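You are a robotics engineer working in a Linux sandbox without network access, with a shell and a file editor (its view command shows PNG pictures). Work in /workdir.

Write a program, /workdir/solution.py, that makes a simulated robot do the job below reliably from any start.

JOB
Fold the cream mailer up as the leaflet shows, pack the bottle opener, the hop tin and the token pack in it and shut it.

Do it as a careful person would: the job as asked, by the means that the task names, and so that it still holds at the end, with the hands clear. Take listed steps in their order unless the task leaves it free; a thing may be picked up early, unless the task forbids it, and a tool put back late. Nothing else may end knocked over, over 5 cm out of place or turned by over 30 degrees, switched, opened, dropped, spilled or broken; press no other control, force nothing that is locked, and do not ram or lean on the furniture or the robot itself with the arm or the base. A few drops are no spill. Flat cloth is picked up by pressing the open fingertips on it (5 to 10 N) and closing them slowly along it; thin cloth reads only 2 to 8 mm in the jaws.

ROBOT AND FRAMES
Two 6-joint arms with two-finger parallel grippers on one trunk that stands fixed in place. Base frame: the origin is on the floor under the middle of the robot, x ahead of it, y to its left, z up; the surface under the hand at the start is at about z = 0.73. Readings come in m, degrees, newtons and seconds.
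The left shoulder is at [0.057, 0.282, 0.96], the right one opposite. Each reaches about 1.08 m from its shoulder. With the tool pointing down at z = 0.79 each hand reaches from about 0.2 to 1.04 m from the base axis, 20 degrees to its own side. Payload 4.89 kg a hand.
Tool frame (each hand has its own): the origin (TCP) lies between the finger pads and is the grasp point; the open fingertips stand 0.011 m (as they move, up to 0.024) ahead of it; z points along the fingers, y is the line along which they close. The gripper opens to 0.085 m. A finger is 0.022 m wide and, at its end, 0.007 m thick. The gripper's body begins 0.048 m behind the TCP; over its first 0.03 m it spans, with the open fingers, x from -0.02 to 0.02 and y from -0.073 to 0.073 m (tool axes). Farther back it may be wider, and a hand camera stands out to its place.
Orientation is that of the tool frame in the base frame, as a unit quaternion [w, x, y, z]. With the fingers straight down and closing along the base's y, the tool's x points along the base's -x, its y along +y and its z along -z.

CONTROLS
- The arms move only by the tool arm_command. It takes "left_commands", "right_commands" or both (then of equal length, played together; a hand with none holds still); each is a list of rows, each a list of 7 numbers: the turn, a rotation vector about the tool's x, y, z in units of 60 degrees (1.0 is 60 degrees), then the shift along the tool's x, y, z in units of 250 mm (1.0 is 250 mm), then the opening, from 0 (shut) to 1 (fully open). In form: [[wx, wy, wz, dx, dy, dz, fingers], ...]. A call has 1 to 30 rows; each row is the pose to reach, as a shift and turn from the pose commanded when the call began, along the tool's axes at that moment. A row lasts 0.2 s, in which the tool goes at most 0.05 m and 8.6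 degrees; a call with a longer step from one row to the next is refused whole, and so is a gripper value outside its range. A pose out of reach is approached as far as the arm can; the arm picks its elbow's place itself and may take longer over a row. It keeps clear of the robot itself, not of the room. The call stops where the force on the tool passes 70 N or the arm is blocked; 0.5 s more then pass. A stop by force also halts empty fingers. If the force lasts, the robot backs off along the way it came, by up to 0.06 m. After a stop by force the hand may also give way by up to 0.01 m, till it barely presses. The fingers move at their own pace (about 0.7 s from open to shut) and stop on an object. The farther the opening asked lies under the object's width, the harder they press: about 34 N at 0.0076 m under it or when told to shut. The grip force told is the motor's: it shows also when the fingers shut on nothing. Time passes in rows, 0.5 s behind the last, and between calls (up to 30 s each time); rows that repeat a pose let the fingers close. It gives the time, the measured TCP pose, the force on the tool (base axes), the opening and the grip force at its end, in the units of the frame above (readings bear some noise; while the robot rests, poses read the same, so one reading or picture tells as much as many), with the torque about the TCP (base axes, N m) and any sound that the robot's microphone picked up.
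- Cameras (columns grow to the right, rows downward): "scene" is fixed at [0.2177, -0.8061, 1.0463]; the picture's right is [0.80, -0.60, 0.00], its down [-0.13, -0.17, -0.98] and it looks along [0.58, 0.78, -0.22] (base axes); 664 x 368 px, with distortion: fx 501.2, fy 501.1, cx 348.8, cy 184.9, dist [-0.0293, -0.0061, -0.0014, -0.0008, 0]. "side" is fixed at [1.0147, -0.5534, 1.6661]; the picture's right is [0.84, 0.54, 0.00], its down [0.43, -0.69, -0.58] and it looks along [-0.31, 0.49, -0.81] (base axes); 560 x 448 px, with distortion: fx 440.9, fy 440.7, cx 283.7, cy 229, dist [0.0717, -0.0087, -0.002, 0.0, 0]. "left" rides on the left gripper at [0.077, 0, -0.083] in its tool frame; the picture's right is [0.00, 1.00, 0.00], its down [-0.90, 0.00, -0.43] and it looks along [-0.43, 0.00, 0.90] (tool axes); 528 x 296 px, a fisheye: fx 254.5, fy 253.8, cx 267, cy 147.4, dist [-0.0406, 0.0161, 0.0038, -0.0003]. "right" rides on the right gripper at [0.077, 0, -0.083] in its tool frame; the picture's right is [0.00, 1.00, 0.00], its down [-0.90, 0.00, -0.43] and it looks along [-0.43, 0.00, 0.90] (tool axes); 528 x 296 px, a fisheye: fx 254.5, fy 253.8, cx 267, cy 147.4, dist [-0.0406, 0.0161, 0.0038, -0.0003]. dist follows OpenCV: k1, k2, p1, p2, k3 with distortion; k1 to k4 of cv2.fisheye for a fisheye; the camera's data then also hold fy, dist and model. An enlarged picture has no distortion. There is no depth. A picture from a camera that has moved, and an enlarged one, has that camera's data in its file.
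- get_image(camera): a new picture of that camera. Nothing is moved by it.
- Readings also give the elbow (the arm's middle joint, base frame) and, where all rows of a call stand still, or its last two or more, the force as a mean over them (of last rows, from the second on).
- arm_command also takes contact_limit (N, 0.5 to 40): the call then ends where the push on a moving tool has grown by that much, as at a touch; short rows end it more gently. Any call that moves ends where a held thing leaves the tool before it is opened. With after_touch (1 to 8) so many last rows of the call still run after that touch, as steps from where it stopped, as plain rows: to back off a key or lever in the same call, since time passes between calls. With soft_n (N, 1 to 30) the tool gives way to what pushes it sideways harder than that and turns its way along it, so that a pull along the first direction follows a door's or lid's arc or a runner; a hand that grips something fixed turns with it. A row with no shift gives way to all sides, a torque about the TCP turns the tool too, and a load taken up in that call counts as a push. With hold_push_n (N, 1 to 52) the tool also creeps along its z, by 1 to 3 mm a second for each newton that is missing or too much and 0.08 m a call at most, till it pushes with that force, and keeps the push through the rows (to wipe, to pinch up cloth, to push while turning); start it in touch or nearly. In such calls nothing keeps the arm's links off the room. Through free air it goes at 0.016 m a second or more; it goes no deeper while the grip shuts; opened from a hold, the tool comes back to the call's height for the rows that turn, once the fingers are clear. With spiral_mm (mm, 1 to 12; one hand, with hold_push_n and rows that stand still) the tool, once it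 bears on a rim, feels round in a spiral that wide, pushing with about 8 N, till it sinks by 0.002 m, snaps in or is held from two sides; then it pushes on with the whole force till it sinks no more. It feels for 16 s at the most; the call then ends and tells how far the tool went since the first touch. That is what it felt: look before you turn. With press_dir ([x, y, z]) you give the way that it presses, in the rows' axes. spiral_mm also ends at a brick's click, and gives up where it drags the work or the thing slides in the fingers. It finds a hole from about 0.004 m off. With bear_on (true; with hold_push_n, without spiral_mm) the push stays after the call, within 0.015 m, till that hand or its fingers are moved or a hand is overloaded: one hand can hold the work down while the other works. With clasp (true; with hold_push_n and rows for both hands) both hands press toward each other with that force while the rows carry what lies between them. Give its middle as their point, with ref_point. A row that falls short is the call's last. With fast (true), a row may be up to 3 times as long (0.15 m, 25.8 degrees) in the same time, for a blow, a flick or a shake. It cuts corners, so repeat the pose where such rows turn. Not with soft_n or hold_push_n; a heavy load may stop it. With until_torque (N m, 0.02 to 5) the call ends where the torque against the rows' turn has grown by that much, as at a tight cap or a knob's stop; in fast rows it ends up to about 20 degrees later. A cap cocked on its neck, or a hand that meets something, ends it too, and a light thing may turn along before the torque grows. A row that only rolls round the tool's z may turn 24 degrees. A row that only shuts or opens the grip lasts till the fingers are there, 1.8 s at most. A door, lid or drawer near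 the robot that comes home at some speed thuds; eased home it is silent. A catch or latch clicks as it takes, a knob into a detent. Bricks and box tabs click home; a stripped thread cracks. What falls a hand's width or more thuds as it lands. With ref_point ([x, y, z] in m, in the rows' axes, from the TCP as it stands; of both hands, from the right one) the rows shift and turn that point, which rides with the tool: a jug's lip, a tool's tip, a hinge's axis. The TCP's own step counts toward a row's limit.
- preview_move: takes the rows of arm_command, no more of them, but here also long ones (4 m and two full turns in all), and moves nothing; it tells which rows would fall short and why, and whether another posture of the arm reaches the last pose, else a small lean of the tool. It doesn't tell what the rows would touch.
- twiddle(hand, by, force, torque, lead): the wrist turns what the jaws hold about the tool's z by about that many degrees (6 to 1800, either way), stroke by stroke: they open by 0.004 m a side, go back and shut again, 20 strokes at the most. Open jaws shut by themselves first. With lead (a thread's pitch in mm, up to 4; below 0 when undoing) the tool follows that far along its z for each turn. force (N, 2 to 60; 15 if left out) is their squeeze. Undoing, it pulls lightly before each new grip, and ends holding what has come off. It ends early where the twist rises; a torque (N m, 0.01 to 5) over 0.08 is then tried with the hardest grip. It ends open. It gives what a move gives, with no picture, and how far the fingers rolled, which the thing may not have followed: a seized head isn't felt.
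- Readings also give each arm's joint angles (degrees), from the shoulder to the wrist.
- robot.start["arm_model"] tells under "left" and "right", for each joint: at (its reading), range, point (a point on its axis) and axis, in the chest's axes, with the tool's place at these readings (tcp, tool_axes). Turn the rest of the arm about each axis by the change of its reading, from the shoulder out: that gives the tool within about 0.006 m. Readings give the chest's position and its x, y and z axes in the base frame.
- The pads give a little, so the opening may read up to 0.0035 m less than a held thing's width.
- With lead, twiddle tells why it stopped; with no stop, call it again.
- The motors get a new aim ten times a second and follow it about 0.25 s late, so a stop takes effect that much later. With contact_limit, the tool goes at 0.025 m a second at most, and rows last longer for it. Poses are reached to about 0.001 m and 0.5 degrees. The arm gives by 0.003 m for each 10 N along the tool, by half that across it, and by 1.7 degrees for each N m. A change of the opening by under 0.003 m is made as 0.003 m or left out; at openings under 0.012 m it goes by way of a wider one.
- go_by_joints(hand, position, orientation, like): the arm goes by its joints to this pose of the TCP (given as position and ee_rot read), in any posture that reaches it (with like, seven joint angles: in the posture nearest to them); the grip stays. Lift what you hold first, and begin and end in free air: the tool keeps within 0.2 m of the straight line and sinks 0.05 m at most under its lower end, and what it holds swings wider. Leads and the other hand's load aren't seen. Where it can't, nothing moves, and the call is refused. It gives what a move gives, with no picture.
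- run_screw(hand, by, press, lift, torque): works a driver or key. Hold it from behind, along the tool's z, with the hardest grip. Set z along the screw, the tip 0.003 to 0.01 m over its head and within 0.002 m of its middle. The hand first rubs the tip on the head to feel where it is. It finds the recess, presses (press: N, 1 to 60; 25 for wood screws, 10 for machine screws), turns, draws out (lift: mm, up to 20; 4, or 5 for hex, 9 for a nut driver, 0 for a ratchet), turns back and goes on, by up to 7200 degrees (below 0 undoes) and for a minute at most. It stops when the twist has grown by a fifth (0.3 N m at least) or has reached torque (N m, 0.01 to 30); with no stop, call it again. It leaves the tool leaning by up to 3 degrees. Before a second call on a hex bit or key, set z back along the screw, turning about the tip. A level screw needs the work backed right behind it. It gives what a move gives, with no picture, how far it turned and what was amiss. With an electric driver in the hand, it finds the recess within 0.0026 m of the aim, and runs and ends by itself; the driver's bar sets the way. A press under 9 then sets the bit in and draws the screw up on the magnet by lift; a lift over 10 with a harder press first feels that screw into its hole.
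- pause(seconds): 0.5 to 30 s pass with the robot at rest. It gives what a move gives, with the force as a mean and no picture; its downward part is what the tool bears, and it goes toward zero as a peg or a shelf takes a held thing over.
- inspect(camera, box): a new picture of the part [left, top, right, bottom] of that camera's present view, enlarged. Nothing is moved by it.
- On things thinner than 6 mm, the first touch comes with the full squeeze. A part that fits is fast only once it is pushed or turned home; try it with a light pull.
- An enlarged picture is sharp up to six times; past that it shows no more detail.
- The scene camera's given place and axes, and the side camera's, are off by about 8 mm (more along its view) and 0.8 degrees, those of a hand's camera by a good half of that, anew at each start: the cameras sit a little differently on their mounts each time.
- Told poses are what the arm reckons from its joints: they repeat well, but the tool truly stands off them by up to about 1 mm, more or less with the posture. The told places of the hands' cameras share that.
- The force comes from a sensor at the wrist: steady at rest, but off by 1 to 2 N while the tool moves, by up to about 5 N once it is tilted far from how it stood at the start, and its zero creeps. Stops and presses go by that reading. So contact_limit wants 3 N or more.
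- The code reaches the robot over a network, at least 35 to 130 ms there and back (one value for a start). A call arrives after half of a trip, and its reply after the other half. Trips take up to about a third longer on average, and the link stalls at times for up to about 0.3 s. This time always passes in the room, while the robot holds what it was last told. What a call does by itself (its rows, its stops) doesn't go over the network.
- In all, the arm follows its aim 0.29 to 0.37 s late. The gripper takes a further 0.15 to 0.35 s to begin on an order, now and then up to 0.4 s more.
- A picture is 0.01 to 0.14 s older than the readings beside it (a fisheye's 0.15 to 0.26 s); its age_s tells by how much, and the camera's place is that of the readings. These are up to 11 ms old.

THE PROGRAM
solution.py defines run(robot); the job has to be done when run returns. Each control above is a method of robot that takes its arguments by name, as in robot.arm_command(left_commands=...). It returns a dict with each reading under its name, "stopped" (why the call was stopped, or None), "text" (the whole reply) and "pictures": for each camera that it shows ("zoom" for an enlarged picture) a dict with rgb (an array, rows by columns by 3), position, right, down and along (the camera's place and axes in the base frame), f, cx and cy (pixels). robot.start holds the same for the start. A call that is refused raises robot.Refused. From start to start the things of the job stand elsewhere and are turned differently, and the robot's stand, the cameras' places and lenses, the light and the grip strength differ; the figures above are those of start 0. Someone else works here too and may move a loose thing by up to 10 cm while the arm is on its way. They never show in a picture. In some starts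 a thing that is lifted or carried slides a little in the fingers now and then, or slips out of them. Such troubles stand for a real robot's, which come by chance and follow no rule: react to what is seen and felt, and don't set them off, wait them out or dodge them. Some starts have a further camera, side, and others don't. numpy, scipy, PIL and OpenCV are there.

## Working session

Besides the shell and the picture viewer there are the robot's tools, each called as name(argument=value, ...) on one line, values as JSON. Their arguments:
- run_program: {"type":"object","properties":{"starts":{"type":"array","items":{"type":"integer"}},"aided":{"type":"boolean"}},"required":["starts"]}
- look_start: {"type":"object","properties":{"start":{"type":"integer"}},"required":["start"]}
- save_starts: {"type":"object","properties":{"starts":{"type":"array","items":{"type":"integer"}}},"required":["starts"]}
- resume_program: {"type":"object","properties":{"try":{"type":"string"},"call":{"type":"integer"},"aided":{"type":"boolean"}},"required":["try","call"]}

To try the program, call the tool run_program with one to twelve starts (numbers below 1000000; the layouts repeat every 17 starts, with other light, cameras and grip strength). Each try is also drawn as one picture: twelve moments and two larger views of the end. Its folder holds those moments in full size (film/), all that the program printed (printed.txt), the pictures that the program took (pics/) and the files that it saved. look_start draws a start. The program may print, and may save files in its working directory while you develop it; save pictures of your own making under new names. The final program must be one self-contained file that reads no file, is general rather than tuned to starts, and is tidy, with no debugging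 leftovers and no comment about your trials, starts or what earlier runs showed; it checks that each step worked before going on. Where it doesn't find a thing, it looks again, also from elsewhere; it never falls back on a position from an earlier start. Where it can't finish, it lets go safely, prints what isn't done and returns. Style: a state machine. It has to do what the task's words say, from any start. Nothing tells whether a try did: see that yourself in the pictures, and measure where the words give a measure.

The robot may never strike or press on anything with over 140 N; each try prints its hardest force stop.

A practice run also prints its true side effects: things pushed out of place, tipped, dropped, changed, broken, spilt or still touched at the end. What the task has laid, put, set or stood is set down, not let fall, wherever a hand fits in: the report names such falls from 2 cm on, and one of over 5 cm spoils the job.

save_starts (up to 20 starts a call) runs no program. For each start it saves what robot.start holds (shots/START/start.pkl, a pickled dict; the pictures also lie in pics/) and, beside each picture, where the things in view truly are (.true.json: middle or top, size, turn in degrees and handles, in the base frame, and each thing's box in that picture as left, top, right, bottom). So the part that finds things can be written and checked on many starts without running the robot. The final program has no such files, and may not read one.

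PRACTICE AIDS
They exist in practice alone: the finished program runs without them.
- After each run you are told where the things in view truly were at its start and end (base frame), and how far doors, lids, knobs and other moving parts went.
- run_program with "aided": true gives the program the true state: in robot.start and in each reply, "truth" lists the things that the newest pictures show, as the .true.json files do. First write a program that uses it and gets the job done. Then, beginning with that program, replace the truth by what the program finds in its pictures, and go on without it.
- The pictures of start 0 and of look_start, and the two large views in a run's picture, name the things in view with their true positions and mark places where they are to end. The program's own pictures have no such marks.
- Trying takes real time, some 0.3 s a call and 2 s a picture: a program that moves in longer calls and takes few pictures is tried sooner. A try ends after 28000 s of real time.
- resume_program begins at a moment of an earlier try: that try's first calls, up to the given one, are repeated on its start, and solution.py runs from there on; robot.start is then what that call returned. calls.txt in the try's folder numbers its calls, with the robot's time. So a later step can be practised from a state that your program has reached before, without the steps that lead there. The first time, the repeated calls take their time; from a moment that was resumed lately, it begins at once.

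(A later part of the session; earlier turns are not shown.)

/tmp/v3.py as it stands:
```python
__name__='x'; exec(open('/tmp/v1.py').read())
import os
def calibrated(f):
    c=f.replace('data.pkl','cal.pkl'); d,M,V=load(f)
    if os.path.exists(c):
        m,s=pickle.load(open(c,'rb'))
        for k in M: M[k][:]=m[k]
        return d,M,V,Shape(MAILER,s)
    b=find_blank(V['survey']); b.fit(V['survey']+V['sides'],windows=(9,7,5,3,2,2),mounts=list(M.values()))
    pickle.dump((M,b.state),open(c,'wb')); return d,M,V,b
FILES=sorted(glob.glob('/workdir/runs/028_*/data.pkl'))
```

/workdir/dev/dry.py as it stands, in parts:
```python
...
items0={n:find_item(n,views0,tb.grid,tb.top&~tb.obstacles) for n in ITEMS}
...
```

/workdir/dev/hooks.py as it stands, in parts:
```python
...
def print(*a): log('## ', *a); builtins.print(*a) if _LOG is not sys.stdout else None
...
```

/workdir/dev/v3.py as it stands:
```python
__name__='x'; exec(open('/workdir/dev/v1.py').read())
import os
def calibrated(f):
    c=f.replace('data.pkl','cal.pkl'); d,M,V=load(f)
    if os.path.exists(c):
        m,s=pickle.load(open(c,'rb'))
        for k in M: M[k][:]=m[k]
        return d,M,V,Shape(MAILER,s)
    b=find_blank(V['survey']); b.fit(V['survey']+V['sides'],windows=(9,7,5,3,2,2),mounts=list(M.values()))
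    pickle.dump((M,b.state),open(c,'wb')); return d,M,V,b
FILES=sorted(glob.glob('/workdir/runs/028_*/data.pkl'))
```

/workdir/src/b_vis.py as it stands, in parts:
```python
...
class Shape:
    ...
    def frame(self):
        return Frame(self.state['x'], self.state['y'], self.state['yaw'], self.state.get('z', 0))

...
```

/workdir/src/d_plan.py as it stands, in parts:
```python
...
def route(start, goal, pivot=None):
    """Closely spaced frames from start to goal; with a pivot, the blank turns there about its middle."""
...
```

```bash
cd /workdir; cat src/f_job.py
```

```text
# ---------------------------------------------------------------------------------------------
# The job
# ---------------------------------------------------------------------------------------------

STANDING = 70
WING_RANGE = (87, 101)
SHUT = 87
TRIES = {'align_blank': 7, 'clear_away': 5, 'pack': 4, 'crease_wing': 4}


class Job:
    """A state machine: after each state the hands draw back and look, and what they see picks the next."""

    def __init__(self, robot):
        self.rig = Rig(robot)
        self.mailer = self.table = self.route = self.frame = None
        self.items, self.packed = {}, {}
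        self.latched = set()
        self.touched = []
        self.flap_creased = False
        self.tries = Counter()
        self.attempt = 0

    @property
    def folds(self):
        return self.mailer.state

    def run(self):
        while True:
            try:
                state, *arguments = step = self.next_state()
                if state is None:
                    print('The mailer is folded, packed and shut.')
                    return
                self.attempt = self.tries[step]
                self.tries[step] += 1
                if self.attempt >= TRIES.get(state.__name__, 3):
                    break
                state(*arguments)
            except Setback as setback:
                print(f'{state.__name__} {arguments}: {setback}')
                self.retreat()
            if not self.look():
                break
        print('Not done:', ', '.join(self.left_to_do()))

    def next_state(self):
        """The first step of the job that the last look does not show as done."""
        if self.mailer is None:
            return (self.survey,)
        folds = self.folds
        if folds['lid'] < 20:
            for name in ITEMS:
                if name not in self.items and name not in self.packed:
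                    return self.search_for, name
            if folds['F'] < 25:
                self.choose_route()
            for name in self.items:
                if self.in_the_way(name):
                    return self.clear_away, name
            if folds['F'] < 25 and not self.aligned():
                return (self.align_blank,)
            if folds['F'] < STANDING:
                return (self.raise_front_wall,)
            if folds['B'] < STANDING:
                return (self.raise_back_wall,)
            for side in (-1, 1):
                if side not in self.latched and self.open_ears(side):
                    return self.fold_ears, side
            for side in (1, -1):
                if side not in self.latched:
                    return self.roll_side_wall, side
            for name in ITEMS:
                if name not in self.packed:
                    return self.pack, name
                if self.push_needed(name):
                    return self.push_home, name
            if not self.flap_creased:
                return (self.crease_flap,)
            for side in (1, -1):
                if folds['w' + SIDE[side]] < WING_RANGE[0]:
                    return self.crease_wing, side
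        return (self.shut_lid if folds['lid'] < SHUT else None,)

    def left_to_do(self):
        steps = ['folding the mailer'] * (len(self.latched) < 2)
        return steps + [f'packing the {name}' for name in ITEMS if name not in self.packed] + ['shutting the lid']

    def choose_route(self):
        """Plans the blank's way from where it lies, to the goal that was chosen first."""
        table, start = self.table, self.mailer.frame
        ys = [self.route[-1].y] if self.route else np.arange(table.right + 360, table.left - 360, 15)
        self.route = plan_route(table, start, self.items.values(), ys)

    def aligned(self):
        frame, goal = self.mailer.frame, self.route[-1]
        return -8 < frame.x - goal.x < 13 and abs(frame.y - goal.y) < 15 and abs(wrap(frame.yaw)) < 4

    def open_ears(self, side):
        return [wall for wall in 'FB' if self.folds['e' + wall + SIDE[side]] < STANDING]

    def room_needed(self):
        """The cells of the table that the card and the hands will still sweep."""
        if self.folds['B'] < STANDING:
            return room_to_fold(self.table, self.route if self.folds['F'] < 25 else [self.mailer.frame])
        return self.table.grid.covered(SIDE_ROOM * (len(self.latched) < 2), [work_place(self.table, self.frame)])

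    def in_the_way(self, name):
        """Whether an item hinders the folding, or lies too far off to be taken from straight above."""
        grid, item = self.table.grid, self.items[name]
        distance = grid.distance(self.room_needed())[grid.covered(item.model.values(), [item.frame])]
        return (distance.min(initial=np.inf) < ITEM_MARGIN - 5
                or spare_reach(self.hand_for(name), shifted(self.grip_on(name)[1], z=30)) < 20)

    # Moving and looking -------------------------------------------------------------------------

    def go(self, paths, **options):
        """Leads the hands along paths given in the mailer's frame."""
        return self.rig.move({hand: [self.frame(pose) for pose in path] for hand, path in paths.items()}, **options)

    def views_from(self, poses):
        self.rig.move({hand: [within_reach(hand, pose)] * 3 for hand, pose in poses.items()})
        return self.rig.views(poses)

    def overview(self, shift=0):
        """Views of the near and the far part of the table."""
        return [view for x, y, ahead in ((470, 260, 0), (690, 300, 10))
                for view in self.views_from({hand: (np.array([x + shift, (y + shift) * hand, 1150]), aim(ahead), 0)
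                                             for hand in HAND})]

    def expect(self, **folds):
        """Notes the folds that a state is about to work on, with the angles they should end at."""
        self.touched += folds
        self.folds.update(folds)

    def look(self):
        """Finds the mailer, its folds and the items again. Tells whether it could."""
        for attempt in range(3):
            if self.mailer is None:
                return True
            flat = self.folds['F'] < STANDING
            x, y, _ = self.mailer.frame.point((40 * flat, 0, 0))
            stand = Frame(x - 25 * attempt, y, 0)
            try:
                views = self.views_from({hand: stand(looking(hand, 235 + 35 * flat + 60 * attempt)) for hand in HAND})
                standing = [wall for wall in 'FB' if self.folds[wall] > 25 and self.folds['lid'] < 20]
                self.mailer = track(self.mailer, views, list(dict.fromkeys(standing + self.touched)))
            except Setback as setback:
                print('look:', setback)
                continue
            self.frame, self.touched = self.mailer.frame, []
            self.note_items(views)
            return True
        return False

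    def note_items(self, views):
        """Follows the items on the table and in the box, as far as the views show them."""
        grid, open_table = self.table.grid, self.open_table(views)
        for name, known in self.items.items():
            item = find_item(name, views, grid, open_table & (np.hypot(grid.x - known.frame.x, grid.y - known.frame.y) < 150))
            if item and np.linalg.norm(item.frame.origin - known.frame.origin) > 20:
                self.items[name] = item
        if len(self.latched) < 2 or self.folds['lid'] > 20:
            return
        grid = Grid(self.frame.origin[:2] - 150, self.frame.origin[:2] + 150, 3.0)
        inside = grid.covered([INTERIOR], [self.frame])
        for name in ITEMS:
            if name not in self.items:
                item = find_item(name, views, grid, inside, CARD, PACKING[name].heading)
                if item:
                    self.packed[name] = item

    def open_table(self, views):
        """The cells of the table's top that neither the mailer nor anything else covers."""
        grid = self.table.grid
        points = self.frame.local(np.c_[grid.x.ravel(), grid.y.ravel(), np.full(grid.x.size, TABLE + 10)])
        hidden = np.all([self.mailer.hidden(points, view) for view in views], 0).reshape(grid.x.shape)
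        return self.table.top & ~self.table.obstacles & ~hidden

    def retreat(self):
        """Sets down or lets go of what the hands hold, and draws them out of the work."""
        rig = self.rig
        try:
            if rig.load:
                hand, rig.load = rig.load, None
                if rig.gap(hand) > rig.aims[hand][2] + 3:
                    place, rot, opening = rig.aims[hand]
                    rig.move({hand: [(np.array([*place[:2], TABLE + 20]), rot, opening)]}, contact_limit=6)
            for hand in HAND:
                if rig.gap(hand) > max(1.5, rig.aims[hand][2] + 1):
                    rig.move({hand: [opened(rig.aims[hand], min(85, rig.gap(hand) + 14))]})
            paths = {}
            for hand, (place, rot, opening) in rig.aims.items():
                back = place - 80 * rot[:, 2]
                paths[hand] = [within_reach(hand, (back, rot, opening))]
                if self.frame:
                    x, y, z = self.frame.local(back)
                    out = self.frame.point((x, hand * max(hand * y, 290), max(z, 170)))
                    paths[hand] += [(out, rot, opening)] * bool(x > 40 and self.folds['B'] > 20)
            rig.move(paths)
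        except Setback as setback:
            print('retreat:', setback)

    # States: getting ready ----------------------------------------------------------------------

    def survey(self):
        """Finds the blank, the table and the items, and learns how the cameras sit."""
        cameras = self.rig.cameras = {hand: Camera() for hand in HAND}
        views = self.overview(35 * self.attempt)
        for view in views[:2]:
            view.learn_table_colour()
        blank = find_blank(views)
        x, y, _ = blank.frame.point((55, 0, 0))
        views += self.views_from({hand: (np.array([min(x, 720), y + 170 * hand, 1060]), aim(0, -12 * hand, 80 * hand), 0)
                                  for hand in HAND})
        blank.fit(views, windows=(9, 7, 5, 3, 2, 2), mounts=[camera.mount for camera in cameras.values()])
        if min(blank.support(views[:2]), blank.support(views[-2:])) < 0.5:
            raise Setback('the flat mailer is not in sight')
        self.mailer, self.frame, self.table = blank, blank.frame, Table(views, blank)
        self.folds.update({name: 0.0 for name in MAILER if name != 'base'})
        for name in ITEMS:
            item = find_item(name, views, self.table.grid, self.open_table(views))
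            if item:
                self.items[name] = item

    def search_for(self, name):
        views = self.overview(35 * self.attempt - 35)
        item = find_item(name, views, self.table.grid, self.open_table(views))
        if item is None:
            raise Setback('it is not in sight')
        self.items[name] = item

    def clear_away(self, name):
        """Moves an item that lies in the way of the folding to a free spot."""
        hand = self.hand_for(name)
        grip = self.pick_up(hand, name)
        item = self.items[name]
        others = [other for other in self.items.values() if other is not item]
        x, y = parking_place(self.table, self.room_needed(), item, others, hand, self.route[-1].y)
        there = shifted(grip, x - item.frame.x, y - item.frame.y)
        del self.items[name]
        self.rig.move({hand: [shifted(grip, z=28), shifted(there, z=28), shifted(there, z=10)]}, step=35)
        self.set_down(hand, there, 20)
        item.state.update(x=x, y=y)
        self.items[name] = item
        self.spot(hand, name)

    def align_blank(self):
        """Slides and turns the flat blank toward the table's edge, one finger in a notch at each end."""
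        frames, diagonal, end, roll = plan_stroke(self.table, self.route)
        if len(frames) < 2:
            raise Setback('the fingers cannot get at the blank')

        def upright(hand, place, gap, z):
            return place(corner_finger(end * hand, diagonal, roll, gap, z))

        def fingers(places, gap, z):
            return {hand: [leant(hand, upright(hand, place, gap, z + table[hand]), leans[hand]) for place in places]
                    for hand in HAND}

        leans = {hand: max(lean_needed(hand, upright(hand, place, 5, 0), 60) for place in frames) for hand in HAND}
        table = dict.fromkeys(HAND, 0)
        views = self.views_from({hand: upright(hand, frames[0], 5, 110) for hand in HAND})
        self.mailer = track(self.mailer, views, [])
        seen = self.mailer.frame
        if np.hypot(seen.x - frames[0].x, seen.y - frames[0].y) > 8 or abs(wrap(seen.yaw - frames[0].yaw)) > 3:
            raise Setback('the blank has been moved')
        self.rig.move(fingers([seen], 5, 12))
        self.rig.move(fingers([seen], 5, 3), contact_limit=8)
        self.rig.move(fingers([seen] * 2, 5, -1))
        table = {hand: self.rig.tip_height(hand) for hand in HAND}
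        log('   table', table)  # dev
        if max(table.values()) > 2.4:
            raise Setback('a finger came down on the card')
        self.rig.move(fingers([seen], 5, 1.2))
        self.rig.move(fingers([seen] + frames[1:] + frames[-1:], 1.5, 1.2), step=20)
        self.folds.update(x=frames[-1].x, y=frames[-1].y, yaw=frames[-1].yaw)
        self.rig.move({hand: fingers(frames[-1:], 4, 3)[hand] + fingers(frames[-1:], 4, 60)[hand] for hand in HAND})

    # States: folding ----------------------------------------------------------------------------

    def raise_front_wall(self):
        """Lifts the overhanging wall from below and bends it well past upright, so that it stays up."""
        seen = self.folds['F']
        self.expect(F=84)
        hold = touching((18, 10, CARD), EZ, aim(0, -28))
        angles = [a for a in (*range(0, 130, 10), 128, 135, 141, 146, 146) if a > seen - 15]
        start = front_wall_finger(angles[0])
        self.go({1: [shifted(hold, z=60), shifted(hold, z=3)], -1: [shifted(start, -10, 0, 90), shifted(start, -10)]})
        self.rig.bear_down(1, 22)
        self.go({-1: [shifted(start, z=-12)] + [front_wall_finger(a) for a in angles if a <= 30]}, step=10)
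        self.go({-1: [front_wall_finger(a) for a in angles if a > 30]})
        self.rig.wait(12)
        back = [pushing({'F': a}, 'F', -108, -30, aim(22, 20)) for a in (130, 110, 90, 70)]
        self.go({-1: back + [shifted(back[-1], -10, -40, 60)]})
        self.go({1: [shifted(hold, z=100)]})

    def raise_back_wall(self):
        """Tips the blank by its front wall to get a finger under the lid, then bends the back wall over."""
        front, seen = self.folds['F'], self.folds['B']
        self.expect(B=90, eBL=-24, eBR=-24)
        corner_hold = touching((-15, 170, CARD), EZ, aim(0, -30))
        if seen < 25:
            low = touching((260, -62, 2), EZ, UNDER_LID)
            middle_hold = touching((5, 0, CARD), EZ, aim(5, -28))
            self.go({-1: [shifted(aside(-1), 100), shifted(low, 0, -100, 120), shifted(low, 0, -100, 5)]})
< truncated lines 309-318 >
...({1: [shifted(middle_hold, z=20), shifted(corner_hold, z=20), shifted(corner_hold, z=3)]})
        else:
            self.go({1: [shifted(corner_hold, -30, 30, 120), shifted(corner_hold, z=3)],
                     -1: [aside(-1), shifted(lid_lifter(seen - 12), y=-150), lid_lifter(seen - 12)]})
        self.rig.bear_down(1, 30)
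        self.go({-1: [lid_lifter(a) for a in range(50, 101, 10) if a > seen - 12]
                 + [pushing({'B': a}, 'flap', 268, -66, UNDER_LID) for a in (112, 120, 126)]})
        steep = aim(-10, 15, 90)
        self.go({-1: [pushing({'B': 126}, 'lid', 190, -40, turn(EZ, 25) @ aim(0, 45, 90)),
                      pushing({'B': 126}, 'B', 110, -10, steep)]}, step=30)
        self.go({-1: [pushing({'B': a}, 'B', 110, -10, steep) for a in (134, 140, 145, 150, 154, 158, 160, 160)]})
        self.rig.wait(14)
        self.go({-1: [pushing({'B': a}, 'B', 110, -10, steep) for a in (135, 115)] + [tip_at((150, -10, 60), steep)]},
                step=30)
        self.go({-1: [tip_at((150, -270, 130), steep), aside(-1)], 1: [shifted(corner_hold, -20, 30, 130)]})

    def pinch(self, hand, y, other=None):
        """Takes the front wall between the jaws, while the other hand may go along a path of its own."""
        front = self.folds['F']
        wide = pinching(hand, front, 42, y)
        self.go({hand: [shifted(wide, z=85), wide], **({-hand: other} if other else {})})
        self.go({hand: [opened(wide, 0)]})
        if not 1.5 < self.rig.gap(hand) < 5:
            raise Setback('the jaws missed the front wall')

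    def hold_box(self, hand):
        """Holds the box by its front wall at its work place, with the other hand waiting beside it."""
        self.pinch(hand, 45 * hand, [aside(-hand)])
        self.frame = work_place(self.table, self.frame)
        self.folds.update(x=self.frame.x, yaw=0.0)
        self.go({hand: [pinching(hand, 88, 0, 45 * hand)]}, step=15, swing=4)

    def release_box(self, hand):
        self.go({hand: [pinching(hand, 88, 30, 45 * hand)]})
        self.go({hand: [shifted(pinching(hand, 88, 30, 45 * hand), z=85)]})

    def fold_ears(self, side):
        """Sweeps the ears of one side far into the box; they spring back to a right angle."""
        walls = self.open_ears(side)
        self.expect(**{'e' + wall + SIDE[side]: 84 for wall in walls})
        self.hold_box(-side)
        self.go({side: [shifted(ear_finger(side, 'F', 88, 0, 6), 0, 75 * side, 90)]})
        for wall in walls:
            standing, start, deepest = (88, -20, 146) if wall == 'F' else (self.folds['B'], -58, 152)

            def finger(angle, gap=0):
                return ear_finger(side, wall, standing, angle, gap)

            sweep = (start / 2, 0, 15, 30, 50, 70, 90, 110, 125, 138, deepest, deepest)
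            self.go({side: [shifted(finger(0, 6), y=75 * side), shifted(finger(start, 6), y=45 * side), finger(start, 6)]
                     + [finger(a) for a in sweep]})
            self.rig.wait(3 + 4 * self.attempt)
            self.go({side: [finger(a) for a in (130, 110, 90, 70)] + [shifted(finger(70), y=75 * side)]})
        self.go({side: [aside(side)]})
        self.release_box(-side)

    def roll_side_wall(self, side):
        """Raises a side, rolls its inner wall over the ears and presses the tabs into their slots."""
        holder, first = -side, not self.latched
        self.expect(**side_folds(side, 90, 85, 95))
        self.hold_box(holder)
        if first:
            self.straighten_back_wall(side)
        low = touching((-10, 226 * side, 2), EZ, aim(0, -45 * side))
        tipped = swung(pinching(holder, 80 if first else 88, 0, 45 * holder), EX, side * (6 if first else 7),
                       (0, holder * (200 if first else 103), 0))
        self.go({side: [shifted(low, 0, 45 * side, 110)]})
        self.go({side: [shifted(low, 0, 35 * side, 60), shifted(low, y=30 * side)], holder: [tipped]}, swing=6)
        self.go({side: [low]}, step=15)
        self.go({holder: [pinching(holder, 89, 0, 45 * holder)], side: [side_lifter(side, 17)]}, step=20, swing=4)
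        self.go({side: [side_lifter(side, a) for a in (25, 35, 45)] + [side_pusher(side, a) for a in (55, 65, 75, 85, 90)]
                 + [side_pusher(side, 90, a) for a in (15, 30)]})
        self.go({side: [side_roller(side, rolled, lean, 60, y) for rolled, lean, y in (
            *[(30, 45, 213)] * 3, (45, 42, 213), (60, 38, 215), (75, 32, 218), (90, 25, 220), (102, 18, 222),
            (115, 12, 224))]})
        grip = self.squeeze_side(side)
        self.go({side: [shifted(grip, z=-5)] * 2})
        self.go({side: [shifted(opened(grip, 30), z=-5)]})
        top = touching((-10, 97 * side, 67), EZ, aim())
        self.go({side: [shifted(opened(grip, 30), z=70)] + [shifted(top, z=25)] * 5 + [shifted(top, z=2)]})
        for depth in (7, 10):
            self.go({side: [shifted(top, z=-depth)] * 3}, step=4)
            if self.rig.clicks >= 2:
                break
        else:
            raise Setback('the tabs did not click home')
        self.latched.add(side)
        self.rig.clicks, self.touched = 0, []
        self.folds.update(side_folds(side, 90, 85, 95), **{'e' + wall + SIDE[side]: 90 for wall in 'FB'})
        self.go({side: [shifted(top, z=40), aside(side)]})
        self.release_box(holder)

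    def squeeze_side(self, side):
        """Shuts the jaws in stages till the inner wall lies flat on the ears; returns that grip."""
        grip = opened(side_roller(side, 180, 0), 0)
        for _ in range(3):
            for rolled in (135, 150, 165, 180):
                self.go({side: [side_roller(side, rolled, 0)] * 2})
                if np.linalg.norm(self.rig.force(side)) > 30:
                    raise Setback('the inner wall jams')
            self.go({side: [grip]})
            if self.rig.gap(side) < 11.5:
                return grip
            self.go({side: [opened(grip, 36)]})
        raise Setback('the inner wall does not lie flat')

    def straighten_back_wall(self, side):
        """Pushes the lid's wing till the back wall is upright, so that the ears clear the wall's top."""
        def finger(angle):
            return pushing({'B': angle}, 'w' + SIDE[side], 200, 130 * side, aim(-10, -45 * side))

        self.go({side: [shifted(finger(68), y=70 * side)] + [finger(a) for a in (68, 80, 86, 91, 91)]})
        self.go({side: [finger(80), shifted(finger(80), y=60 * side)]})

    # States: packing ----------------------------------------------------------------------------

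    def hand_for(self, name):
        return 1 if self.items[name].frame.y > (self.route[-1] if self.folds['F'] < 25 else self.frame).y else -1

    def grip_on(self, name):
        """The roll on the item that keeps the hand's camera nearest to the robot, and that grip."""
        item, packing = self.items[name], PACKING[name]
        if SYMMETRY[name] < 90:
            item.state['yaw'] = 0.0
        roll = min(packing.rolls, key=lambda roll: abs(wrap(roll - item.frame.yaw)))
        return roll, item.frame(packing.grip(roll))

    def spot(self, hand, name):
        """Looks at an item from right above; tells how far it lies from where it was thought to."""
        above = shifted(opened(self.grip_on(name)[1], 0), z=135)
        views = self.views_from({hand: above})
        known = self.items.pop(name).frame.origin[:2]
        item = find_item(name, views, Grid(known - 160, known + 160, 3.0))
        if item is None:
            raise Setback('it is no longer there')
        self.items[name] = item
        return np.linalg.norm(item.frame.origin[:2] - known)

    def pick_up(self, hand, name):
        """Shuts the jaws on an item on the table; returns the grip."""
        width = PACKING[name].width
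        if self.folds['B'] > 25:
            self.go({hand: [aside(hand)], -hand: [aside(-hand)]})
        if self.spot(hand, name) > 15:
            self.spot(hand, name)
        grip = within_reach(hand, opened(self.grip_on(name)[1], min(85, width + 28)), 30)
        self.rig.move({hand: [within_reach(hand, shifted(grip, z=100))] * 3 + [shifted(grip, z=22)]})
        if self.rig.move({hand: [grip]}, contact_limit=6):
            raise Setback('a finger came down on something')
        grip = opened(grip, width - 8)
        self.rig.move({hand: [grip]})
        if abs(self.rig.gap(hand) - width) > 4.5:
            raise Setback('the jaws missed it')
        self.rig.load = hand
        return grip

    def set_down(self, hand, grip, clearance):
        """Lowers what the hand holds till it touches, opens the jaws by the clearance and lifts them."""
        rig = self.rig
        if rig.gap(hand) < grip[2] + 3:
            raise Setback('it slipped out of the jaws')
        rig.move({hand: [shifted(grip, z=-1)]}, contact_limit=5)
        free = opened(rig.aims[hand], min(85, grip[2] + 8 + clearance))
        rig.load = None
        rig.move({hand: [free]})
        rig.move({hand: [shifted(free, *(-100 * free[1][:, 2]))]})

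    def pack(self, name):
        """Carries an item in front of the upright lid and sets it down in the box."""
        hand, packing = self.hand_for(name), PACKING[name]
        grip = self.pick_up(hand, name)
        roll = self.grip_on(name)[0] - packing.heading if name == 'bottle opener' else 0
        rot = aim(*packing.lean, wrap(roll))
        down = opened(tip_at((*packing.spot, CARD + 4 + 0.4 * max(packing.lean)), rot, packing.width), grip[2])
        beside = shifted(down, -45 - packing.spot[0], 270 * hand - packing.spot[1], 82)
        del self.items[name]
        self.rig.move({hand: [shifted(grip, z=28)]})
        self.go({hand: [(beside[0], DOWN, grip[2]), beside, shifted(down, -25, 0, 82), shifted(down, z=75),
                        shifted(down, z=24)]}, step=35)
        self.set_down(hand, self.frame(down), 6)
        self.go({hand: [shifted(aside(hand), y=-100 * hand)]})

    def push_needed(self, name):
        """How far a packed item is still to be pushed to leave room for the next."""
        if list(self.packed)[-1] != name:
            return 0
        x, y, _ = self.frame.local(self.packed[name].frame.origin)
        distance = {'bottle opener': 37 - x, 'token pack': y + 41}.get(name, 0)
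        return distance if distance > 3.5 else 0

    def push_home(self, name):
        """Pushes the opener back toward the lid, or the token pack toward the right wall."""
        item, distance = self.packed[name], self.push_needed(name)
        x, y, _ = self.frame.local(item.frame.origin)
        if name == 'bottle opener':
            hand, way = 1, EX
            start, end = (tip_at((x - 26.5 + travel, y - 10, CARD + 5), turn(EZ, -5.7) @ aim(lean), 62)
                          for travel, lean in ((-7, 0), (distance, 8)))
        else:
            hand, way = -1, -EY
            start, end = (touching((x, y + 37.5 - travel, CARD + 4), EY, aim()) for travel in (-8, distance))
        self.go({hand: [shifted(start, -15, 0, 110), shifted(start, z=90), shifted(start, z=22)], -hand: [aside(-hand)]})
        if self.go({hand: [start]}, contact_limit=6):
            raise Setback('a finger came down on something')
        self.go({hand: [end, end]}, step=8)
        self.go({hand: [shifted(end, *(-5 * way)), shifted(end, *(-5 * way - 110 * end[1][:, 2]))]})

    # States: shutting ---------------------------------------------------------------------------

    def crease_flap(self):
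        standing = self.folds['B']
        self.folds['flap'] = 41
        self.hold_box(-1)
        wide = flap_grip(standing, 0, 45)
        self.go({1: [shifted(wide, 0, 90, 25), shifted(wide, 0, 70, 25), wide]})
        self.go({1: [flap_grip(standing, 0, 0)]})
        if not 1.5 < self.rig.gap(1) < 5:
            raise Setback('the jaws missed the flap')
        self.go({1: [flap_grip(standing, a, 0) for a in (*np.linspace(8, 85, 11), *np.linspace(77, 47, 5))]})
        self.flap_creased = True
        self.go({1: [flap_grip(standing, 47, 20)]})
        self.go({1: [shifted(flap_grip(standing, 47, 20), 0, 130, 10), aside(1)]})
        self.release_box(-1)

    def crease_wing(self, side):
        """Squeezes a wing almost flat onto the lid; it springs back to a little over a right angle."""
        self.expect(**{'w' + SIDE[side]: 92})
        behind = wing_grip(side, 0, 48, 80, opening=60, gap=15)
        sweep = [wing_grip(side, angle, out, standing, lid, 60) for angle, out, standing, lid in (
            (0, 48, 85, 0), (12, 48, 91, 3), (28, 48, 92, 4), (45, 48, 92, 4), (60, 47, 92, 3), (75, 46, 91, 2),
            (90, 44, 89, 0), (105, 42, 87, 0), (120, 39, 86, 0), (132, 36, 86, 0))]
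        self.hold_box(-side)
        self.go({side: [shifted(behind, -60, 80 * side, 30), shifted(behind, 0, 45 * side, 15), behind] + sweep})
        self.go({side: [wing_grip(side, a, 34, 86) for a in (142, 142, 152, 152, 163, 163)]})
        self.rig.wait(2 + 5 * self.attempt)
        self.go({side: sweep[-1:] * 3 + sweep[-2:4:-1] + [shifted(sweep[5], 0, 80 * side, 20), aside(side)]})
        self.release_box(-side)

    def shut_lid(self):
        """Brings the lid down with the flap tucked under it, the other hand backing the box, and presses it shut."""
        seen = self.folds['lid']
        self.expect(lid=91)
        self.folds['flap'] = 89
        backing = pushing({'B': 90}, 'B', 110, 75, aim(-14, -58), -1.5)
        over = astride_lid(0, 42, -10, 48, 75)
        self.go({1: [aside(1), shifted(backing, 25, 170, 60), shifted(backing, 20, 0, 5)],
                 -1: [shifted(over, -20, -200, 50)]})
        self.go({1: [backing] * 2}, step=10)
        if seen < 75:
            self.go({-1: [shifted(over, z=35), over]})
            self.go({-1: [astride_lid(*stage, 75) for stage in (
                (4, 55, -10, 48), (12, 66, -10, 48), (22, 74, -8, 47), (32, 82, -4, 46), (32, 82, -4, 46))]}, step=15)
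            for stage in ((42, 90, 2, 44), (48, 100, 10, 41), (53, 110, 17, 39), (58, 118, 22, 37),
                          (63, 116, 24, 37), (68, 112, 25, 37)):
                self.go({-1: [astride_lid(*stage)] * 2}, step=15)
                self.check_lid_yields()
            self.go({-1: [on_lid(69, 20)] * 2})
            for lid, lean in ((74, 15), (80, 10), (85, 5), (89, 3)):
                self.go({-1: [on_lid(lid, lean)]}, step=8)
                self.check_lid_yields()
            self.go({-1: [shifted(on_lid(89, 3), z=40)]})
        presses = [pushing({'B': 90, 'lid': a}, 'lid', 228, 0, aim(10)) for a in (70, 78, 84, 88, 90, 92, 92)]
        self.go({-1: [shifted(presses[0], z=10)] * 3 + presses})
        self.rig.wait(3)
        self.go({-1: [shifted(presses[-1], z=100)],
                 1: [shifted(backing, 20, 0, 10), shifted(backing, 20, 170, 100), aside(1)]})

    def check_lid_yields(self):
        if np.linalg.norm(self.rig.force(-1)) > 18:
            raise Setback('the lid meets something')


def run(robot):
    Job(robot).run()
```

```bash
cd /workdir; sed -n 300,322p src/f_job.py; cat dev/dry.py dev/hooks.py dev/ed.py dev/load.py build.py; cat dev/layouts.py
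```

```text
    def raise_back_wall(self):
        """Tips the blank by its front wall to get a finger under the lid, then bends the back wall over."""
        front, seen = self.folds['F'], self.folds['B']
        self.expect(B=90, eBL=-24, eBR=-24)
        corner_hold = touching((-15, 170, CARD), EZ, aim(0, -30))
        if seen < 25:
            low = touching((260, -62, 2), EZ, UNDER_LID)
            middle_hold = touching((5, 0, CARD), EZ, aim(5, -28))
            self.go({-1: [shifted(aside(-1), 100), shifted(low, 0, -100, 120), shifted(low, 0, -100, 5)]})
            self.pinch(1, 25)
            self.go({1: [swung(pinching(1, front - 15, 0, 25), EX, -14, (0, 200, 0))]}, step=30, swing=5)
            self.go({-1: [low]}, step=25)
            self.go({1: [shifted(pinching(1, front - 5, 0, 25), z=1)], -1: [lid_lifter(11)]}, step=25, swing=5)
            self.go({1: [pinching(1, front - 5, 30, 25)]})
            self.go({1: [shifted(pinching(1, front, 30, 25), -10, 0, 60), shifted(middle_hold, z=75),
                         shifted(middle_hold, z=8)]})
            self.rig.bear_down(1, 20)
            self.go({-1: [lid_lifter(a) for a in (*range(15, 91, 5), 80, 70, 60, 50, 40)]})
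            self.go({1: [shifted(middle_hold, z=20), shifted(corner_hold, z=20), shifted(corner_hold, z=3)]})
        else:
            self.go({1: [shifted(corner_hold, -30, 30, 120), shifted(corner_hold, z=3)],
                     -1: [aside(-1), shifted(lid_lifter(seen - 12), y=-150), lid_lifter(seen - 12)]})
        self.rig.bear_down(1, 30)
"""dry run with a fake robot: python3 dev/dry.py [layoutfile index] ; reports clearances"""
import sys,glob,pickle
S={}; exec(open('/workdir/dev/sim.py').read().split('_c={}')[0],S)
exec(open('/workdir/dev/v3.py').read())
idx=int(sys.argv[1]); d,M,V,blank=calibrated(FILES[idx]); views0=V['survey']+V['sides']; tb=Table(views0,blank)
items0={n:find_item(n,views0,tb.grid,tb.top&~tb.obstacles) for n in ITEMS}
exec(compile(''.join(open(f).read() for f in sorted(glob.glob('/workdir/src/*.py'))),'sol','exec'))
from scipy.spatial import cKDTree
class Fake:
    class Refused(Exception): pass
    def __init__(s): s.p={h:(np.array([600,280.*h,1050]),DOWN,85) for h in HAND}; s.t=0; s.rows=[]; s.g={1:85,-1:85}; s.start=s.rep()
    def rep(s,**k):
        r=dict(stopped=None,text='',clock=s.t,**k)
        for h,n in HAND.items(): p,R,w=s.p[h]; r.update({n+'_position':p/1000,n+'_ee_rot':np.roll(Rotation.from_matrix(R).as_quat(),1),n+'_contact_force':[0,0,0],n+'_opening':s.g[h]/1000})
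        return r
    def pause(s,seconds): s.t+=seconds; return s.rep()
    def arm_command(s,**a):
        f=sys._getframe(1)
        while f.f_code.co_name in('call','move','go','wait','bear_down','views_from'): f=f.f_back
        fn=f.f_code.co_name; p0=dict(s.p); n=max(len(a.get(k+'_commands',[])) for k in HAND.values()); assert 1<=n<=30
        for i in range(n):
            for h,k in HAND.items():
                if k+'_commands' in a:
                    r=np.array(a[k+'_commands'][i]); new=(p0[h][0]+p0[h][1]@r[3:6]*250,p0[h][1]@turn(r[:3],60),r[6]*85); assert 0<=r[6]<=1,(fn,r)
                    assert np.linalg.norm(new[0]-s.p[h][0])<50 and np.linalg.norm(rotation_vector(s.p[h][1],new[1]))<8.6
                    if new[2]!=s.p[h][2]: s.g[h]=max(new[2],{'pinch':3,'crease_flap':3,'roll_side_wall':9.2,'squeeze_side':9.2}.get(fn,0)) if fn!='pick_up' or new[2]>s.p[h][2] or new[2]==0 else new[2]+8
                    s.p[h]=new
            s.rows.append((fn,f.f_lineno,dict(s.p),job.frame,dict(BEFORE),dict(job.folds) if job.mailer else {}))
        s.t+=n*.2+.6; return s.rep(heard='click, click' if fn=='roll_side_wall' else None)
BEFORE={}; log=lambda *a: None
Rig.views=lambda s,h=HAND: views0[:len(h)]
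Rig.tip_height=lambda s,h: 0
def track(m,v,t): return Shape(MAILER,m.state)
def survey(s): s.overview(); s.mailer=Shape(MAILER,blank.state); s.frame=s.mailer.frame; s.table=tb; s.folds.update({n:0. for n in MAILER if n!='base'}); s.items=dict(items0)
Job.survey=survey; Job.note_items=lambda s,v: None
def find_item(n,*a): return items0[n]
_pack=Job.pack
def pack(s,n):
    _pack(s,n); P=PACKING[n]; x,y,_=s.frame.point((*(P.spot-P.along*turn(EZ,P.heading)[:2,0]),0)); s.packed[n]=Shape(ITEMS[n],dict(x=x,y=y,yaw=P.heading))
Job.pack=pack; _push=Job.push_home
def push_home(s,n):
    k=s.push_needed(n); _push(s,n); s.packed[n].state['x' if n[0]=='b' else 'y']+=k if n[0]=='b' else -k
Job.push_home=push_home; _n=Job.next_state
def ns(s):
    BEFORE.update(s.folds if s.mailer else {}); r=_n(s); print('%.0f'%rob.t,r[0] and r[0].__name__,r[1:],end='; '); return r
Job.next_state=ns
rob=Fake(); job=Job(rob); job.run()
import itertools
q={h:None for h in HAND}; last={}
for (fn,ln),grp in itertools.groupby(rob.rows,lambda r:r[:2]):
    best={}
    for _,_,P,F,A0,A1 in grp:
        G={}
        for h,(p,R,w) in P.items():
            pts,lab=S['gripper'](w); G[h]=pts@R.T+p
            if h in last and last[h] is P[h]: continue
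            last[h]=P[h]; q[h],ok=S['ik'](HAND[h],p,R,q[h]); arm=S['armpts'](HAND[h],q[h])
            def note(k,v): best[k]=min(best.get(k,1e9),v)
            if spare_reach(h,(p,R,w))<15: note(HAND[h][0]+'spare',spare_reach(h,(p,R,w)))
            if not ok: note(HAND[h][0]+'NOIK',0)
            if abs(q[h][5])>165: note(HAND[h][0]+'wrist',0)
            if G[h][:,0].min()<190: note(HAND[h][0]+'body',G[h][:,0].min())
            if arm[-25:,0].min()<120: note(HAND[h][0]+'wristx',arm[-25:,0].min())
            if F is None or len(sys.argv)<3: continue
            L=F.local(G[h])
            if L[lab!='pad',2].min()<3: note(HAND[h][0]+'table',L[lab!='pad',2].min())
            for nm,(dd,j) in S['pandist'](L,A0).items():
                d1=S['pandist'](L[max(0,j-1):j+2],A1)[nm][0]
                if dd<5 and d1<5: note('%s:%s/%s'%(HAND[h][0],lab[j],nm),dd)
        dd=cKDTree(G[1][::3]).query(G[-1][::3],distance_upper_bound=25)[0].min()
        if dd<25: best['HH']=min(best.get('HH',99),dd)
    if best: print(fn,ln,' '.join('%s=%.0f'%kv for kv in best.items()))


# ======================= dev hooks
import os, sys, time, pickle, builtins, traceback
np.set_printoptions(precision=1, suppress=True, linewidth=200)
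_LOG = sys.stdout if os.path.exists('mk.sh') else open('log.txt', 'w')
def log(*a): builtins.print(*a, file=_LOG, flush=True)
def print(*a): log('## ', *a); builtins.print(*a) if _LOG is not sys.stdout else None
TN = {'front wall': 'F', 'back wall': 'B', 'lid': 'lid', 'tuck flap': 'flap'}
for _s, _k in (('left', 'L'), ('right', 'R')):
    TN.update({_s + ' front ear': 'eF' + _k, _s + ' back ear': 'eB' + _k, _s + ' outer wall': 'o' + _k, _s + ' wall top': 't' + _k, _s + ' inner wall': 'i' + _k, _s + ' lid wing': 'w' + _k})
class DEV: T = {}; n = 0; old = {}; looks = 0; trust = True; stop = None; job = None
def take(r):
    for t in r.get('truth', []): DEV.T[t['name'].replace('cream mailer ', '')] = dict(t, n=DEV.n)
def angles(): return {v: DEV.T[k]['now'] for k, v in TN.items() if k in DEV.T}
def true_state():
    if 'cream mailer' not in DEV.T: return None
    t = DEV.T['cream mailer']; c = np.array(t['centre']) * 1000
    return dict(angles(), x=c[0] + .5, y=c[1] + .5, yaw=wrap(t['yaw'] + 90))
_call = Rig.call
def call(self, control, **a):
    DEV.n += 1; r = _call(self, control, **a); take(r)
    if control == 'get_image': return r
    f = sys._getframe(1)
    while f.f_code.co_name in ('move', 'go', 'wait', 'bear_down', 'views_from', '<listcomp>', '<dictcomp>'): f = f.f_back
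    A = angles(); ch = ' '.join('%s=%.0f' % (k, v) for k, v in A.items() if abs(v - DEV.old.get(k, 0)) >= 1.5)
    DEV.old = {k: (v if abs(v - DEV.old.get(k, 0)) >= 1.5 else DEV.old.get(k, 0)) for k, v in A.items()}
    t = DEV.T.get('cream mailer'); box = '%d,%d,%d,%d t%d' % (*np.array(t['centre']) * 1000 - (0, 0, 730), wrap(t['yaw'] + 90), t['tilt']) if t else ''
    extra = ' '.join(str(r[k])[:130] for k in r if k != 'text' and r[k] and ('reach' in k or k in ('heard', 'stopped'))) if True else ''
    log('%d t%.0f %s:%d | %s | %s | L%d,%d,%d R%d,%d,%d o%.1f/%.1f %s' % (DEV.n, r['clock'], f.f_code.co_name, f.f_lineno, ch, box, *self.force(1), *self.force(-1), self.gap(1), self.gap(-1), extra))
    return r
Rig.call = call
def dump(tag, views, **more):
    DEV.looks += 1
    pickle.dump(dict(more, n=DEV.n, T=dict(DEV.T), truth=true_state(), views=[(v.lens, v.mount.copy(), v.camera.table) for v in views]), open('v%03d_%s.pkl' % (DEV.n, tag), 'wb'))
_track = track
def track(mailer, views, touched, *rest):
    dump('track', views, prior=dict(mailer.state), touched=list(touched)); tr = true_state(); t0 = time.process_time()
    try: sh = _track(mailer, views, touched, *rest)
    except Setback:
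        log('TRACK FAILED')
        if not (tr and DEV.trust): raise
        return Shape(MAILER, {**mailer.state, **tr})
    txt = 'TRACK %.2f (%.1fs) ' % (sh.support(views), time.process_time() - t0)
    if not tr: log(txt, ' '.join('%s=%.1f' % kv for kv in sh.state.items() if abs(kv[1]) > .5)); return sh
    e = {k: wrap(sh.state[k] - v) if k not in 'xy' else sh.state[k] - v for k, v in tr.items()}
    log(txt, 'err %.1f %.1f %.1f' % (e['x'], e['y'], e['yaw']), ' '.join('%s=%.0f%+.0f' % (k, tr[k], v) for k, v in e.items() if k in MAILER and (abs(v) > 5 or k in touched)))
    if DEV.trust:
        bad = [k for k, v in e.items() if abs(v) > (4 if k in MAILER else 3 if k != 'yaw' else 2)]
        if bad: log('   OVERRIDE', bad); sh.state.update({k: tr[k] for k in bad})
    return sh
_find_item = find_item
def find_item(name, views, grid, allowed=True, floor=0.0, heading=None):
    it = _find_item(name, views, grid, allowed, floor, heading); t = DEV.T.get(name)
    if grid.cell < 4: dump('item_' + name.split()[-1], views, name=name, grid=(grid.low, grid.cell, grid.x.shape), allowed=allowed, floor=floor)
    if it is None:
        if grid.cell < 4 or len(views) > 2: log('   item', name, 'None')
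    elif t:
        e = np.array([it.state['x'] - t['centre'][0] * 1000 - .5, it.state['y'] - t['centre'][1] * 1000 - .5, wrap(it.state['yaw'] - t['yaw'], SYMMETRY[name]) * (name != 'hop tin')])
        if grid.cell < 4 or len(views) > 2 or np.abs(e).max() > 5: log('   item', name, 'err', e, '%.2f' % it.score[0], it.score[1], DEV.job.frame.local(np.array(t['centre']) * 1000) if floor else '', 'yaw %d tilt %d' % (wrap(t['yaw'] - DEV.job.frame.yaw), t['tilt']) if floor else '')
    else: log('   item', name, '%.0f %.0f %.0f' % (it.state['x'], it.state['y'], it.state['yaw']), '%.2f' % it.score[0], it.score[1], DEV.job.frame.local(it.frame.origin) if floor else '')
    return it
_Table = Table
def Table(views, blank):
    dump('survey', views, prior=dict(blank.state)); t = _Table(views, blank)
    log('TABLE', t.edge, t.right, t.left, 'mounts', views[0].mount, views[1].mount, 'support %.2f' % blank.support(views)); return t
class Stop(Exception): pass
_next = Job.next_state
def next_state(self):
    keep = {k: v for k, v in vars(self).items() if k not in ('rig', 'tries', 'table', 'mailer', 'items', 'packed', 'route', 'frame')}; keep['goal'] = self.route and (self.route[-1].x, self.route[-1].y, 0)
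    if self.mailer: pickle.dump(dict(keep=keep, table=vars(self.table) | {'grid': None}, mailer=self.mailer.state, items={k: v.state for k, v in self.items.items()}, packed={k: v.state for k, v in self.packed.items()}, cams={h: vars(c) for h, c in self.rig.cameras.items()}, aims=self.rig.aims), open('s%03d.pkl' % DEV.n, 'wb'))
    step = _next(self); name = step[0].__name__ if step[0] else None
    log('=== %d %s %s' % (DEV.n, name, step[1:]))
    if name is not None and name == DEV.stop: raise Stop
    return step
Job.next_state = next_state
def restore(job, d):
    vars(job).update(d['keep']); job.table = _Table.__new__(_Table); vars(job.table).update(d['table']); job.table.grid = Grid()
    job.route = d['keep'].get('goal') and [Frame(*d['keep']['goal'])]
    job.mailer = Shape(MAILER, d['mailer']); job.frame = job.mailer.frame
    job.items = {k: Shape(ITEMS[k], v) for k, v in d['items'].items()}; job.packed = {k: Shape(ITEMS[k], v) for k, v in d['packed'].items()}
    for h, c in d['cams'].items(): vars(job.rig.cameras[h]).update(c)
    job.rig.aims = d['aims']; job.rig.adrift = set()
SAVED = None
def run(robot):
    take(robot.start); job = DEV.job = Job(robot)
    if SAVED:
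        import base64, zlib; DEV.n = SAVED[0]; restore(job, pickle.loads(zlib.decompress(base64.b64decode(SAVED[1]))))
    try: job.run()
    except Stop: pass
    except Exception: log(traceback.format_exc()); raise
    log('END', ' '.join('%s=%.0f' % kv for kv in angles().items()))
def sub(f,a,b,n=1):
    s=open(f).read(); assert s.count(a)>=1,(f,a)
    if n==1: assert s.count(a)==1,(f,a,s.count(a))
    open(f,'w').write(s.replace(a,b))
def block(f,start,end,new):
    s=open(f).read(); a=s.index(start); b=s.index(end,a+1) if end else len(s); open(f,'w').write(s[:a]+new+s[b:])
A,B,C,D,E,F=['/workdir/src/'+x for x in ('a_geom.py','b_vis.py','c_rig.py','d_plan.py','e_moves.py','f_job.py')]
"""exec(open('dev/load.py').read()): the sources plus helpers to load dumps"""
import glob,pickle,sys
exec(compile(''.join(open(f).read() for f in sorted(glob.glob('/workdir/src/*.py'))),'sol','exec'))
np.set_printoptions(precision=1,suppress=True,linewidth=200)
def load_state(f):
    d=pickle.load(open(f,'rb')); t=Table.__new__(Table); vars(t).update(d['table']); t.grid=Grid()
    return d,t,Shape(MAILER,d['mailer']),{k:Shape(ITEMS[k],v) for k,v in d['items'].items()}
def load_views(f):
    d=pickle.load(open(f,'rb')); V=[]
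    for lens,mount,table in d['views']:
        c=Camera(); c.mount=mount; c.table=table; V.append(View(lens,c))
    return d,V
"""build.py final | dev [stop=NAME] [from=runs/X/sNNN.pkl] [notrust] [extra=file]"""
import sys,glob,re,base64,zlib,py_compile
src=''.join(open(f).read() for f in sorted(glob.glob('/workdir/src/*.py')))
opt=dict(a.split('=') if '=' in a else (a,1) for a in sys.argv[1:])
if 'final' in opt: src=''.join(l for l in src.splitlines(True) if not l.rstrip().endswith('# dev'))
else:
    src+=open('/workdir/dev/hooks.py').read()
    if 'stop' in opt: src+='DEV.stop=%r\n'%opt['stop']
    if 'notrust' in opt: src+='DEV.trust=False\n'
    if 'from' in opt: src+='SAVED=(%d,%r)\n'%(int(re.search(r's(\d+).pkl',opt['from']).group(1)),base64.b64encode(zlib.compress(open(opt['from'],'rb').read())).decode())
    if 'extra' in opt: src+=open(opt['extra']).read()
out=opt.get('out','/workdir/solution.py'); open(out,'w').write(src); py_compile.compile(out,doraise=True)
import json,glob,numpy as np
XE=[490,490,540,400,545,460,440,485,410,345,350,510,390,440,490,430,500]
def layout(s):
    T={}
    for f in glob.glob(f'/workdir/shots/{s}/pics/*.true.json'):
        for t in json.load(open(f))['things']: T[t['name']]=t
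    return T
```

```bash
cd /workdir; cat >> dev/dry.py <<'EOF'
print('\nGOAL',job.route[-1].x,job.route[-1].y,'table',tb.edge,tb.right,tb.left,'blank',{k:round(v) for k,v in blank.state.items()},'end',job.frame.x,job.frame.y,{n:(round(i.frame.x),round(i.frame.y)) for n,i in items0.items()})
EOF
for i in 0 1 2 3 4 5 6 7; do (python3 dev/dry.py $i > /tmp/dry$i.txt 2>&1 &) ; done; sleep 100; for i in 0 1 2 3 4 5 6 7; do echo "--- $i"; cat /tmp/dry$i.txt | cut -c1-600; done; nproc
```

```text
--- 0
0 survey (); 6 align_blank (); 21 align_blank (); 40 raise_front_wall (); 66 raise_back_wall (); 120 fold_ears (-1,); 153 fold_ears (1,); 185 roll_side_wall (1,); 221 roll_side_wall (-1,); 254 pack ('bottle opener',); 278 push_home ('bottle opener',); 286 pack ('token pack',); 306 push_home ('token pack',); 314 pack ('hop tin',); 331 crease_flap (); 354 crease_wing (1,); 379 crease_wing (-1,); 404 shut_lid (); 440 None (); The mailer is folded, packed and shut.

GOAL 586.5 -90.0 table 500.0 -630.0 570.0 blank {'x': 804, 'y': -93, 'yaw': 132} end 615.0 -90.0 {'bottle opener': (860, 224), 'token pack': (732, -420), 'hop tin': (661, 357)}
--- 1
0 survey (); 6 clear_away ('token pack',); 20 align_blank (); 36 raise_front_wall (); 62 raise_back_wall (); 117 fold_ears (-1,); 150 fold_ears (1,); 182 roll_side_wall (1,); 219 roll_side_wall (-1,); 252 pack ('bottle opener',); 275 push_home ('bottle opener',); 283 pack ('token pack',); 301 push_home ('token pack',); 309 pack ('hop tin',); 326 crease_flap (); 349 crease_wing (1,); 374 crease_wing (-1,); 399 shut_lid (); 435 None (); The mailer is folded, packed and shut.
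raise_front_wall 1192 rbody=158 rwristx=111
raise_front_wall 1194 rbody=163 rwristx=115
raise_front_wall 1195 rbody=182

GOAL 436.5 -95.0 table 350.0 -635.0 570.0 blank {'x': 541, 'y': 12, 'yaw': 307} end 515 -95.0 {'bottle opener': (638, 312), 'token pack': (660, -455), 'hop tin': (414, 289)}
--- 2
0 survey (); 6 clear_away ('token pack',); 21 align_blank (); 37 align_blank (); 56 raise_front_wall (); 82 raise_back_wall (); 137 fold_ears (-1,); 169 fold_ears (1,); 201 roll_side_wall (1,); 238 roll_side_wall (-1,); 271 pack ('bottle opener',); 292 push_home ('bottle opener',); 300 pack ('token pack',); 320 push_home ('token pack',); 328 pack ('hop tin',); 345 crease_flap (); 368 crease_wing (1,); 393 crease_wing (-1,); 419 shut_lid (); 454 None (); The mailer is folded, packed and shut.

GOAL 481.5 -210.0 table 395.0 -630.0 570.0 blank {'x': 582, 'y': -64, 'yaw': 224} end 515 -210.0 {'bottle opener': (620, 234), 'token pack': (890, -420), 'hop tin': (436, 277)}
--- 3
0 survey (); 6 clear_away ('bottle opener',); 21 clear_away ('token pack',); 36 align_blank (); 53 align_blank (); 71 raise_front_wall (); 97 raise_back_wall (); 152 fold_ears (-1,); 184 fold_ears (1,); 217 roll_side_wall (1,); 253 roll_side_wall (-1,); 286 pack ('bottle opener',); 309 push_home ('bottle opener',); 317 pack ('token pack',); 335 push_home ('token pack',); 343 pack ('hop tin',); 360 crease_flap (); 383 crease_wing (1,); 408 crease_wing (-1,); 434 shut_lid (); 469 None (); The mailer is folded, packed and shut.
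raise_back_wall 1209 rspare=-4 rNOIK=0
raise_back_wall 1212 rspare=-31 rNOIK=0
raise_back_wall 1213 rspare=-31 rNOIK=0
raise_back_wall 1218 rspare=-27 rNOIK=0
raise_back_wall 1231 rspare=4
shut_lid 1468 rspare=-71 rNOIK=0
shut_lid 1469 rspare=-52 rNOIK=0

GOAL 636.5 155.0 table 550.0 -535.0 670.0 blank {'x': 739, 'y': 152, 'yaw': 153} end 665.0 155.0 {'bottle opener': (825, 575), 'token pack': (815, -205), 'hop tin': (836, 443)}
--- 4
0 survey (); 6 clear_away ('token pack',); 20 align_blank (); 36 align_blank (); 54 raise_front_wall (); 80 raise_back_wall (); 135 fold_ears (-1,); 167 fold_ears (1,); 200 roll_side_wall (1,); 236 roll_side_wall (-1,); 269 pack ('bottle opener',); 292 push_home ('bottle opener',); 301 pack ('token pack',); 318 push_home ('token pack',); 326 pack ('hop tin',); 345 crease_flap (); 368 crease_wing (1,); 393 crease_wing (-1,); 419 shut_lid (); 454 None (); The mailer is folded, packed and shut.

GOAL 481.5 -55.0 table 395.0 -535.0 670.0 blank {'x': 559, 'y': -4, 'yaw': 132} end 515 -55.0 {'bottle opener': (561, 430), 'token pack': (660, -415), 'hop tin': (674, 496)}
--- 5
0 survey (); 6 clear_away ('hop tin',); 20 align_blank (); 32 align_blank (); 43 align_blank (); 54 align_blank (); 65 align_blank (); 75 align_blank (); 86 align_blank (); 97 align_blank (); Not done: folding the mailer, packing the bottle opener, packing the token pack, packing the hop tin, shutting the lid

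GOAL 636.5 225.0 table 550.0 -480.0 720.0 blank {'x': 789, 'y': 265, 'yaw': 242} end 759.617446088238 279.15260594597305 {'bottle opener': (807, 564), 'token pack': (881, -202), 'hop tin': (815, 650)}
--- 6
0 survey (); 6 clear_away ('bottle opener',); 21 clear_away ('token pack',); 36 align_blank (); 52 align_blank (); 71 raise_front_wall (); 97 raise_back_wall (); 152 fold_ears (-1,); 184 fold_ears (1,); 216 roll_side_wall (1,); 253 roll_side_wall (-1,); 286 pack ('bottle opener',); 309 push_home ('bottle opener',); 317 pack ('token pack',); 335 push_home ('token pack',); 343 pack ('hop tin',); 360 crease_flap (); 383 crease_wing (1,); 408 crease_wing (-1,); 434 shut_lid (); 469 None (); The mailer is folded, packed and shut.

GOAL 481.5 -80.0 table 395.0 -635.0 570.0 blank {'x': 600, 'y': -26, 'yaw': 149} end 515 -80.0 {'bottle opener': (590, 415), 'token pack': (600, -555), 'hop tin': (680, 286)}
--- 7
0 survey (); 6 clear_away ('token pack',); 19 align_blank (); 40 raise_front_wall (); 66 raise_back_wall (); 121 fold_ears (-1,); 154 fold_ears (1,); 186 roll_side_wall (1,); 223 roll_side_wall (-1,); 256 pack ('bottle opener',); 276 push_home ('bottle opener',); 285 pack ('token pack',); 302 push_home ('token pack',); 310 pack ('hop tin',); 327 crease_flap (); 350 crease_wing (1,); 375 crease_wing (-1,); 401 shut_lid (); 436 None (); The mailer is folded, packed and shut.
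raise_front_wall 1192 rbody=158
raise_front_wall 1194 rbody=163
raise_front_wall 1195 rbody=182

GOAL 436.5 -25.0 table 350.0 -580.0 620.0 blank {'x': 644, 'y': -55, 'yaw': 93} end 515 -25.0 {'bottle opener': (512, 426), 'token pack': (660, -385), 'hop tin': (666, 354)}
2
```

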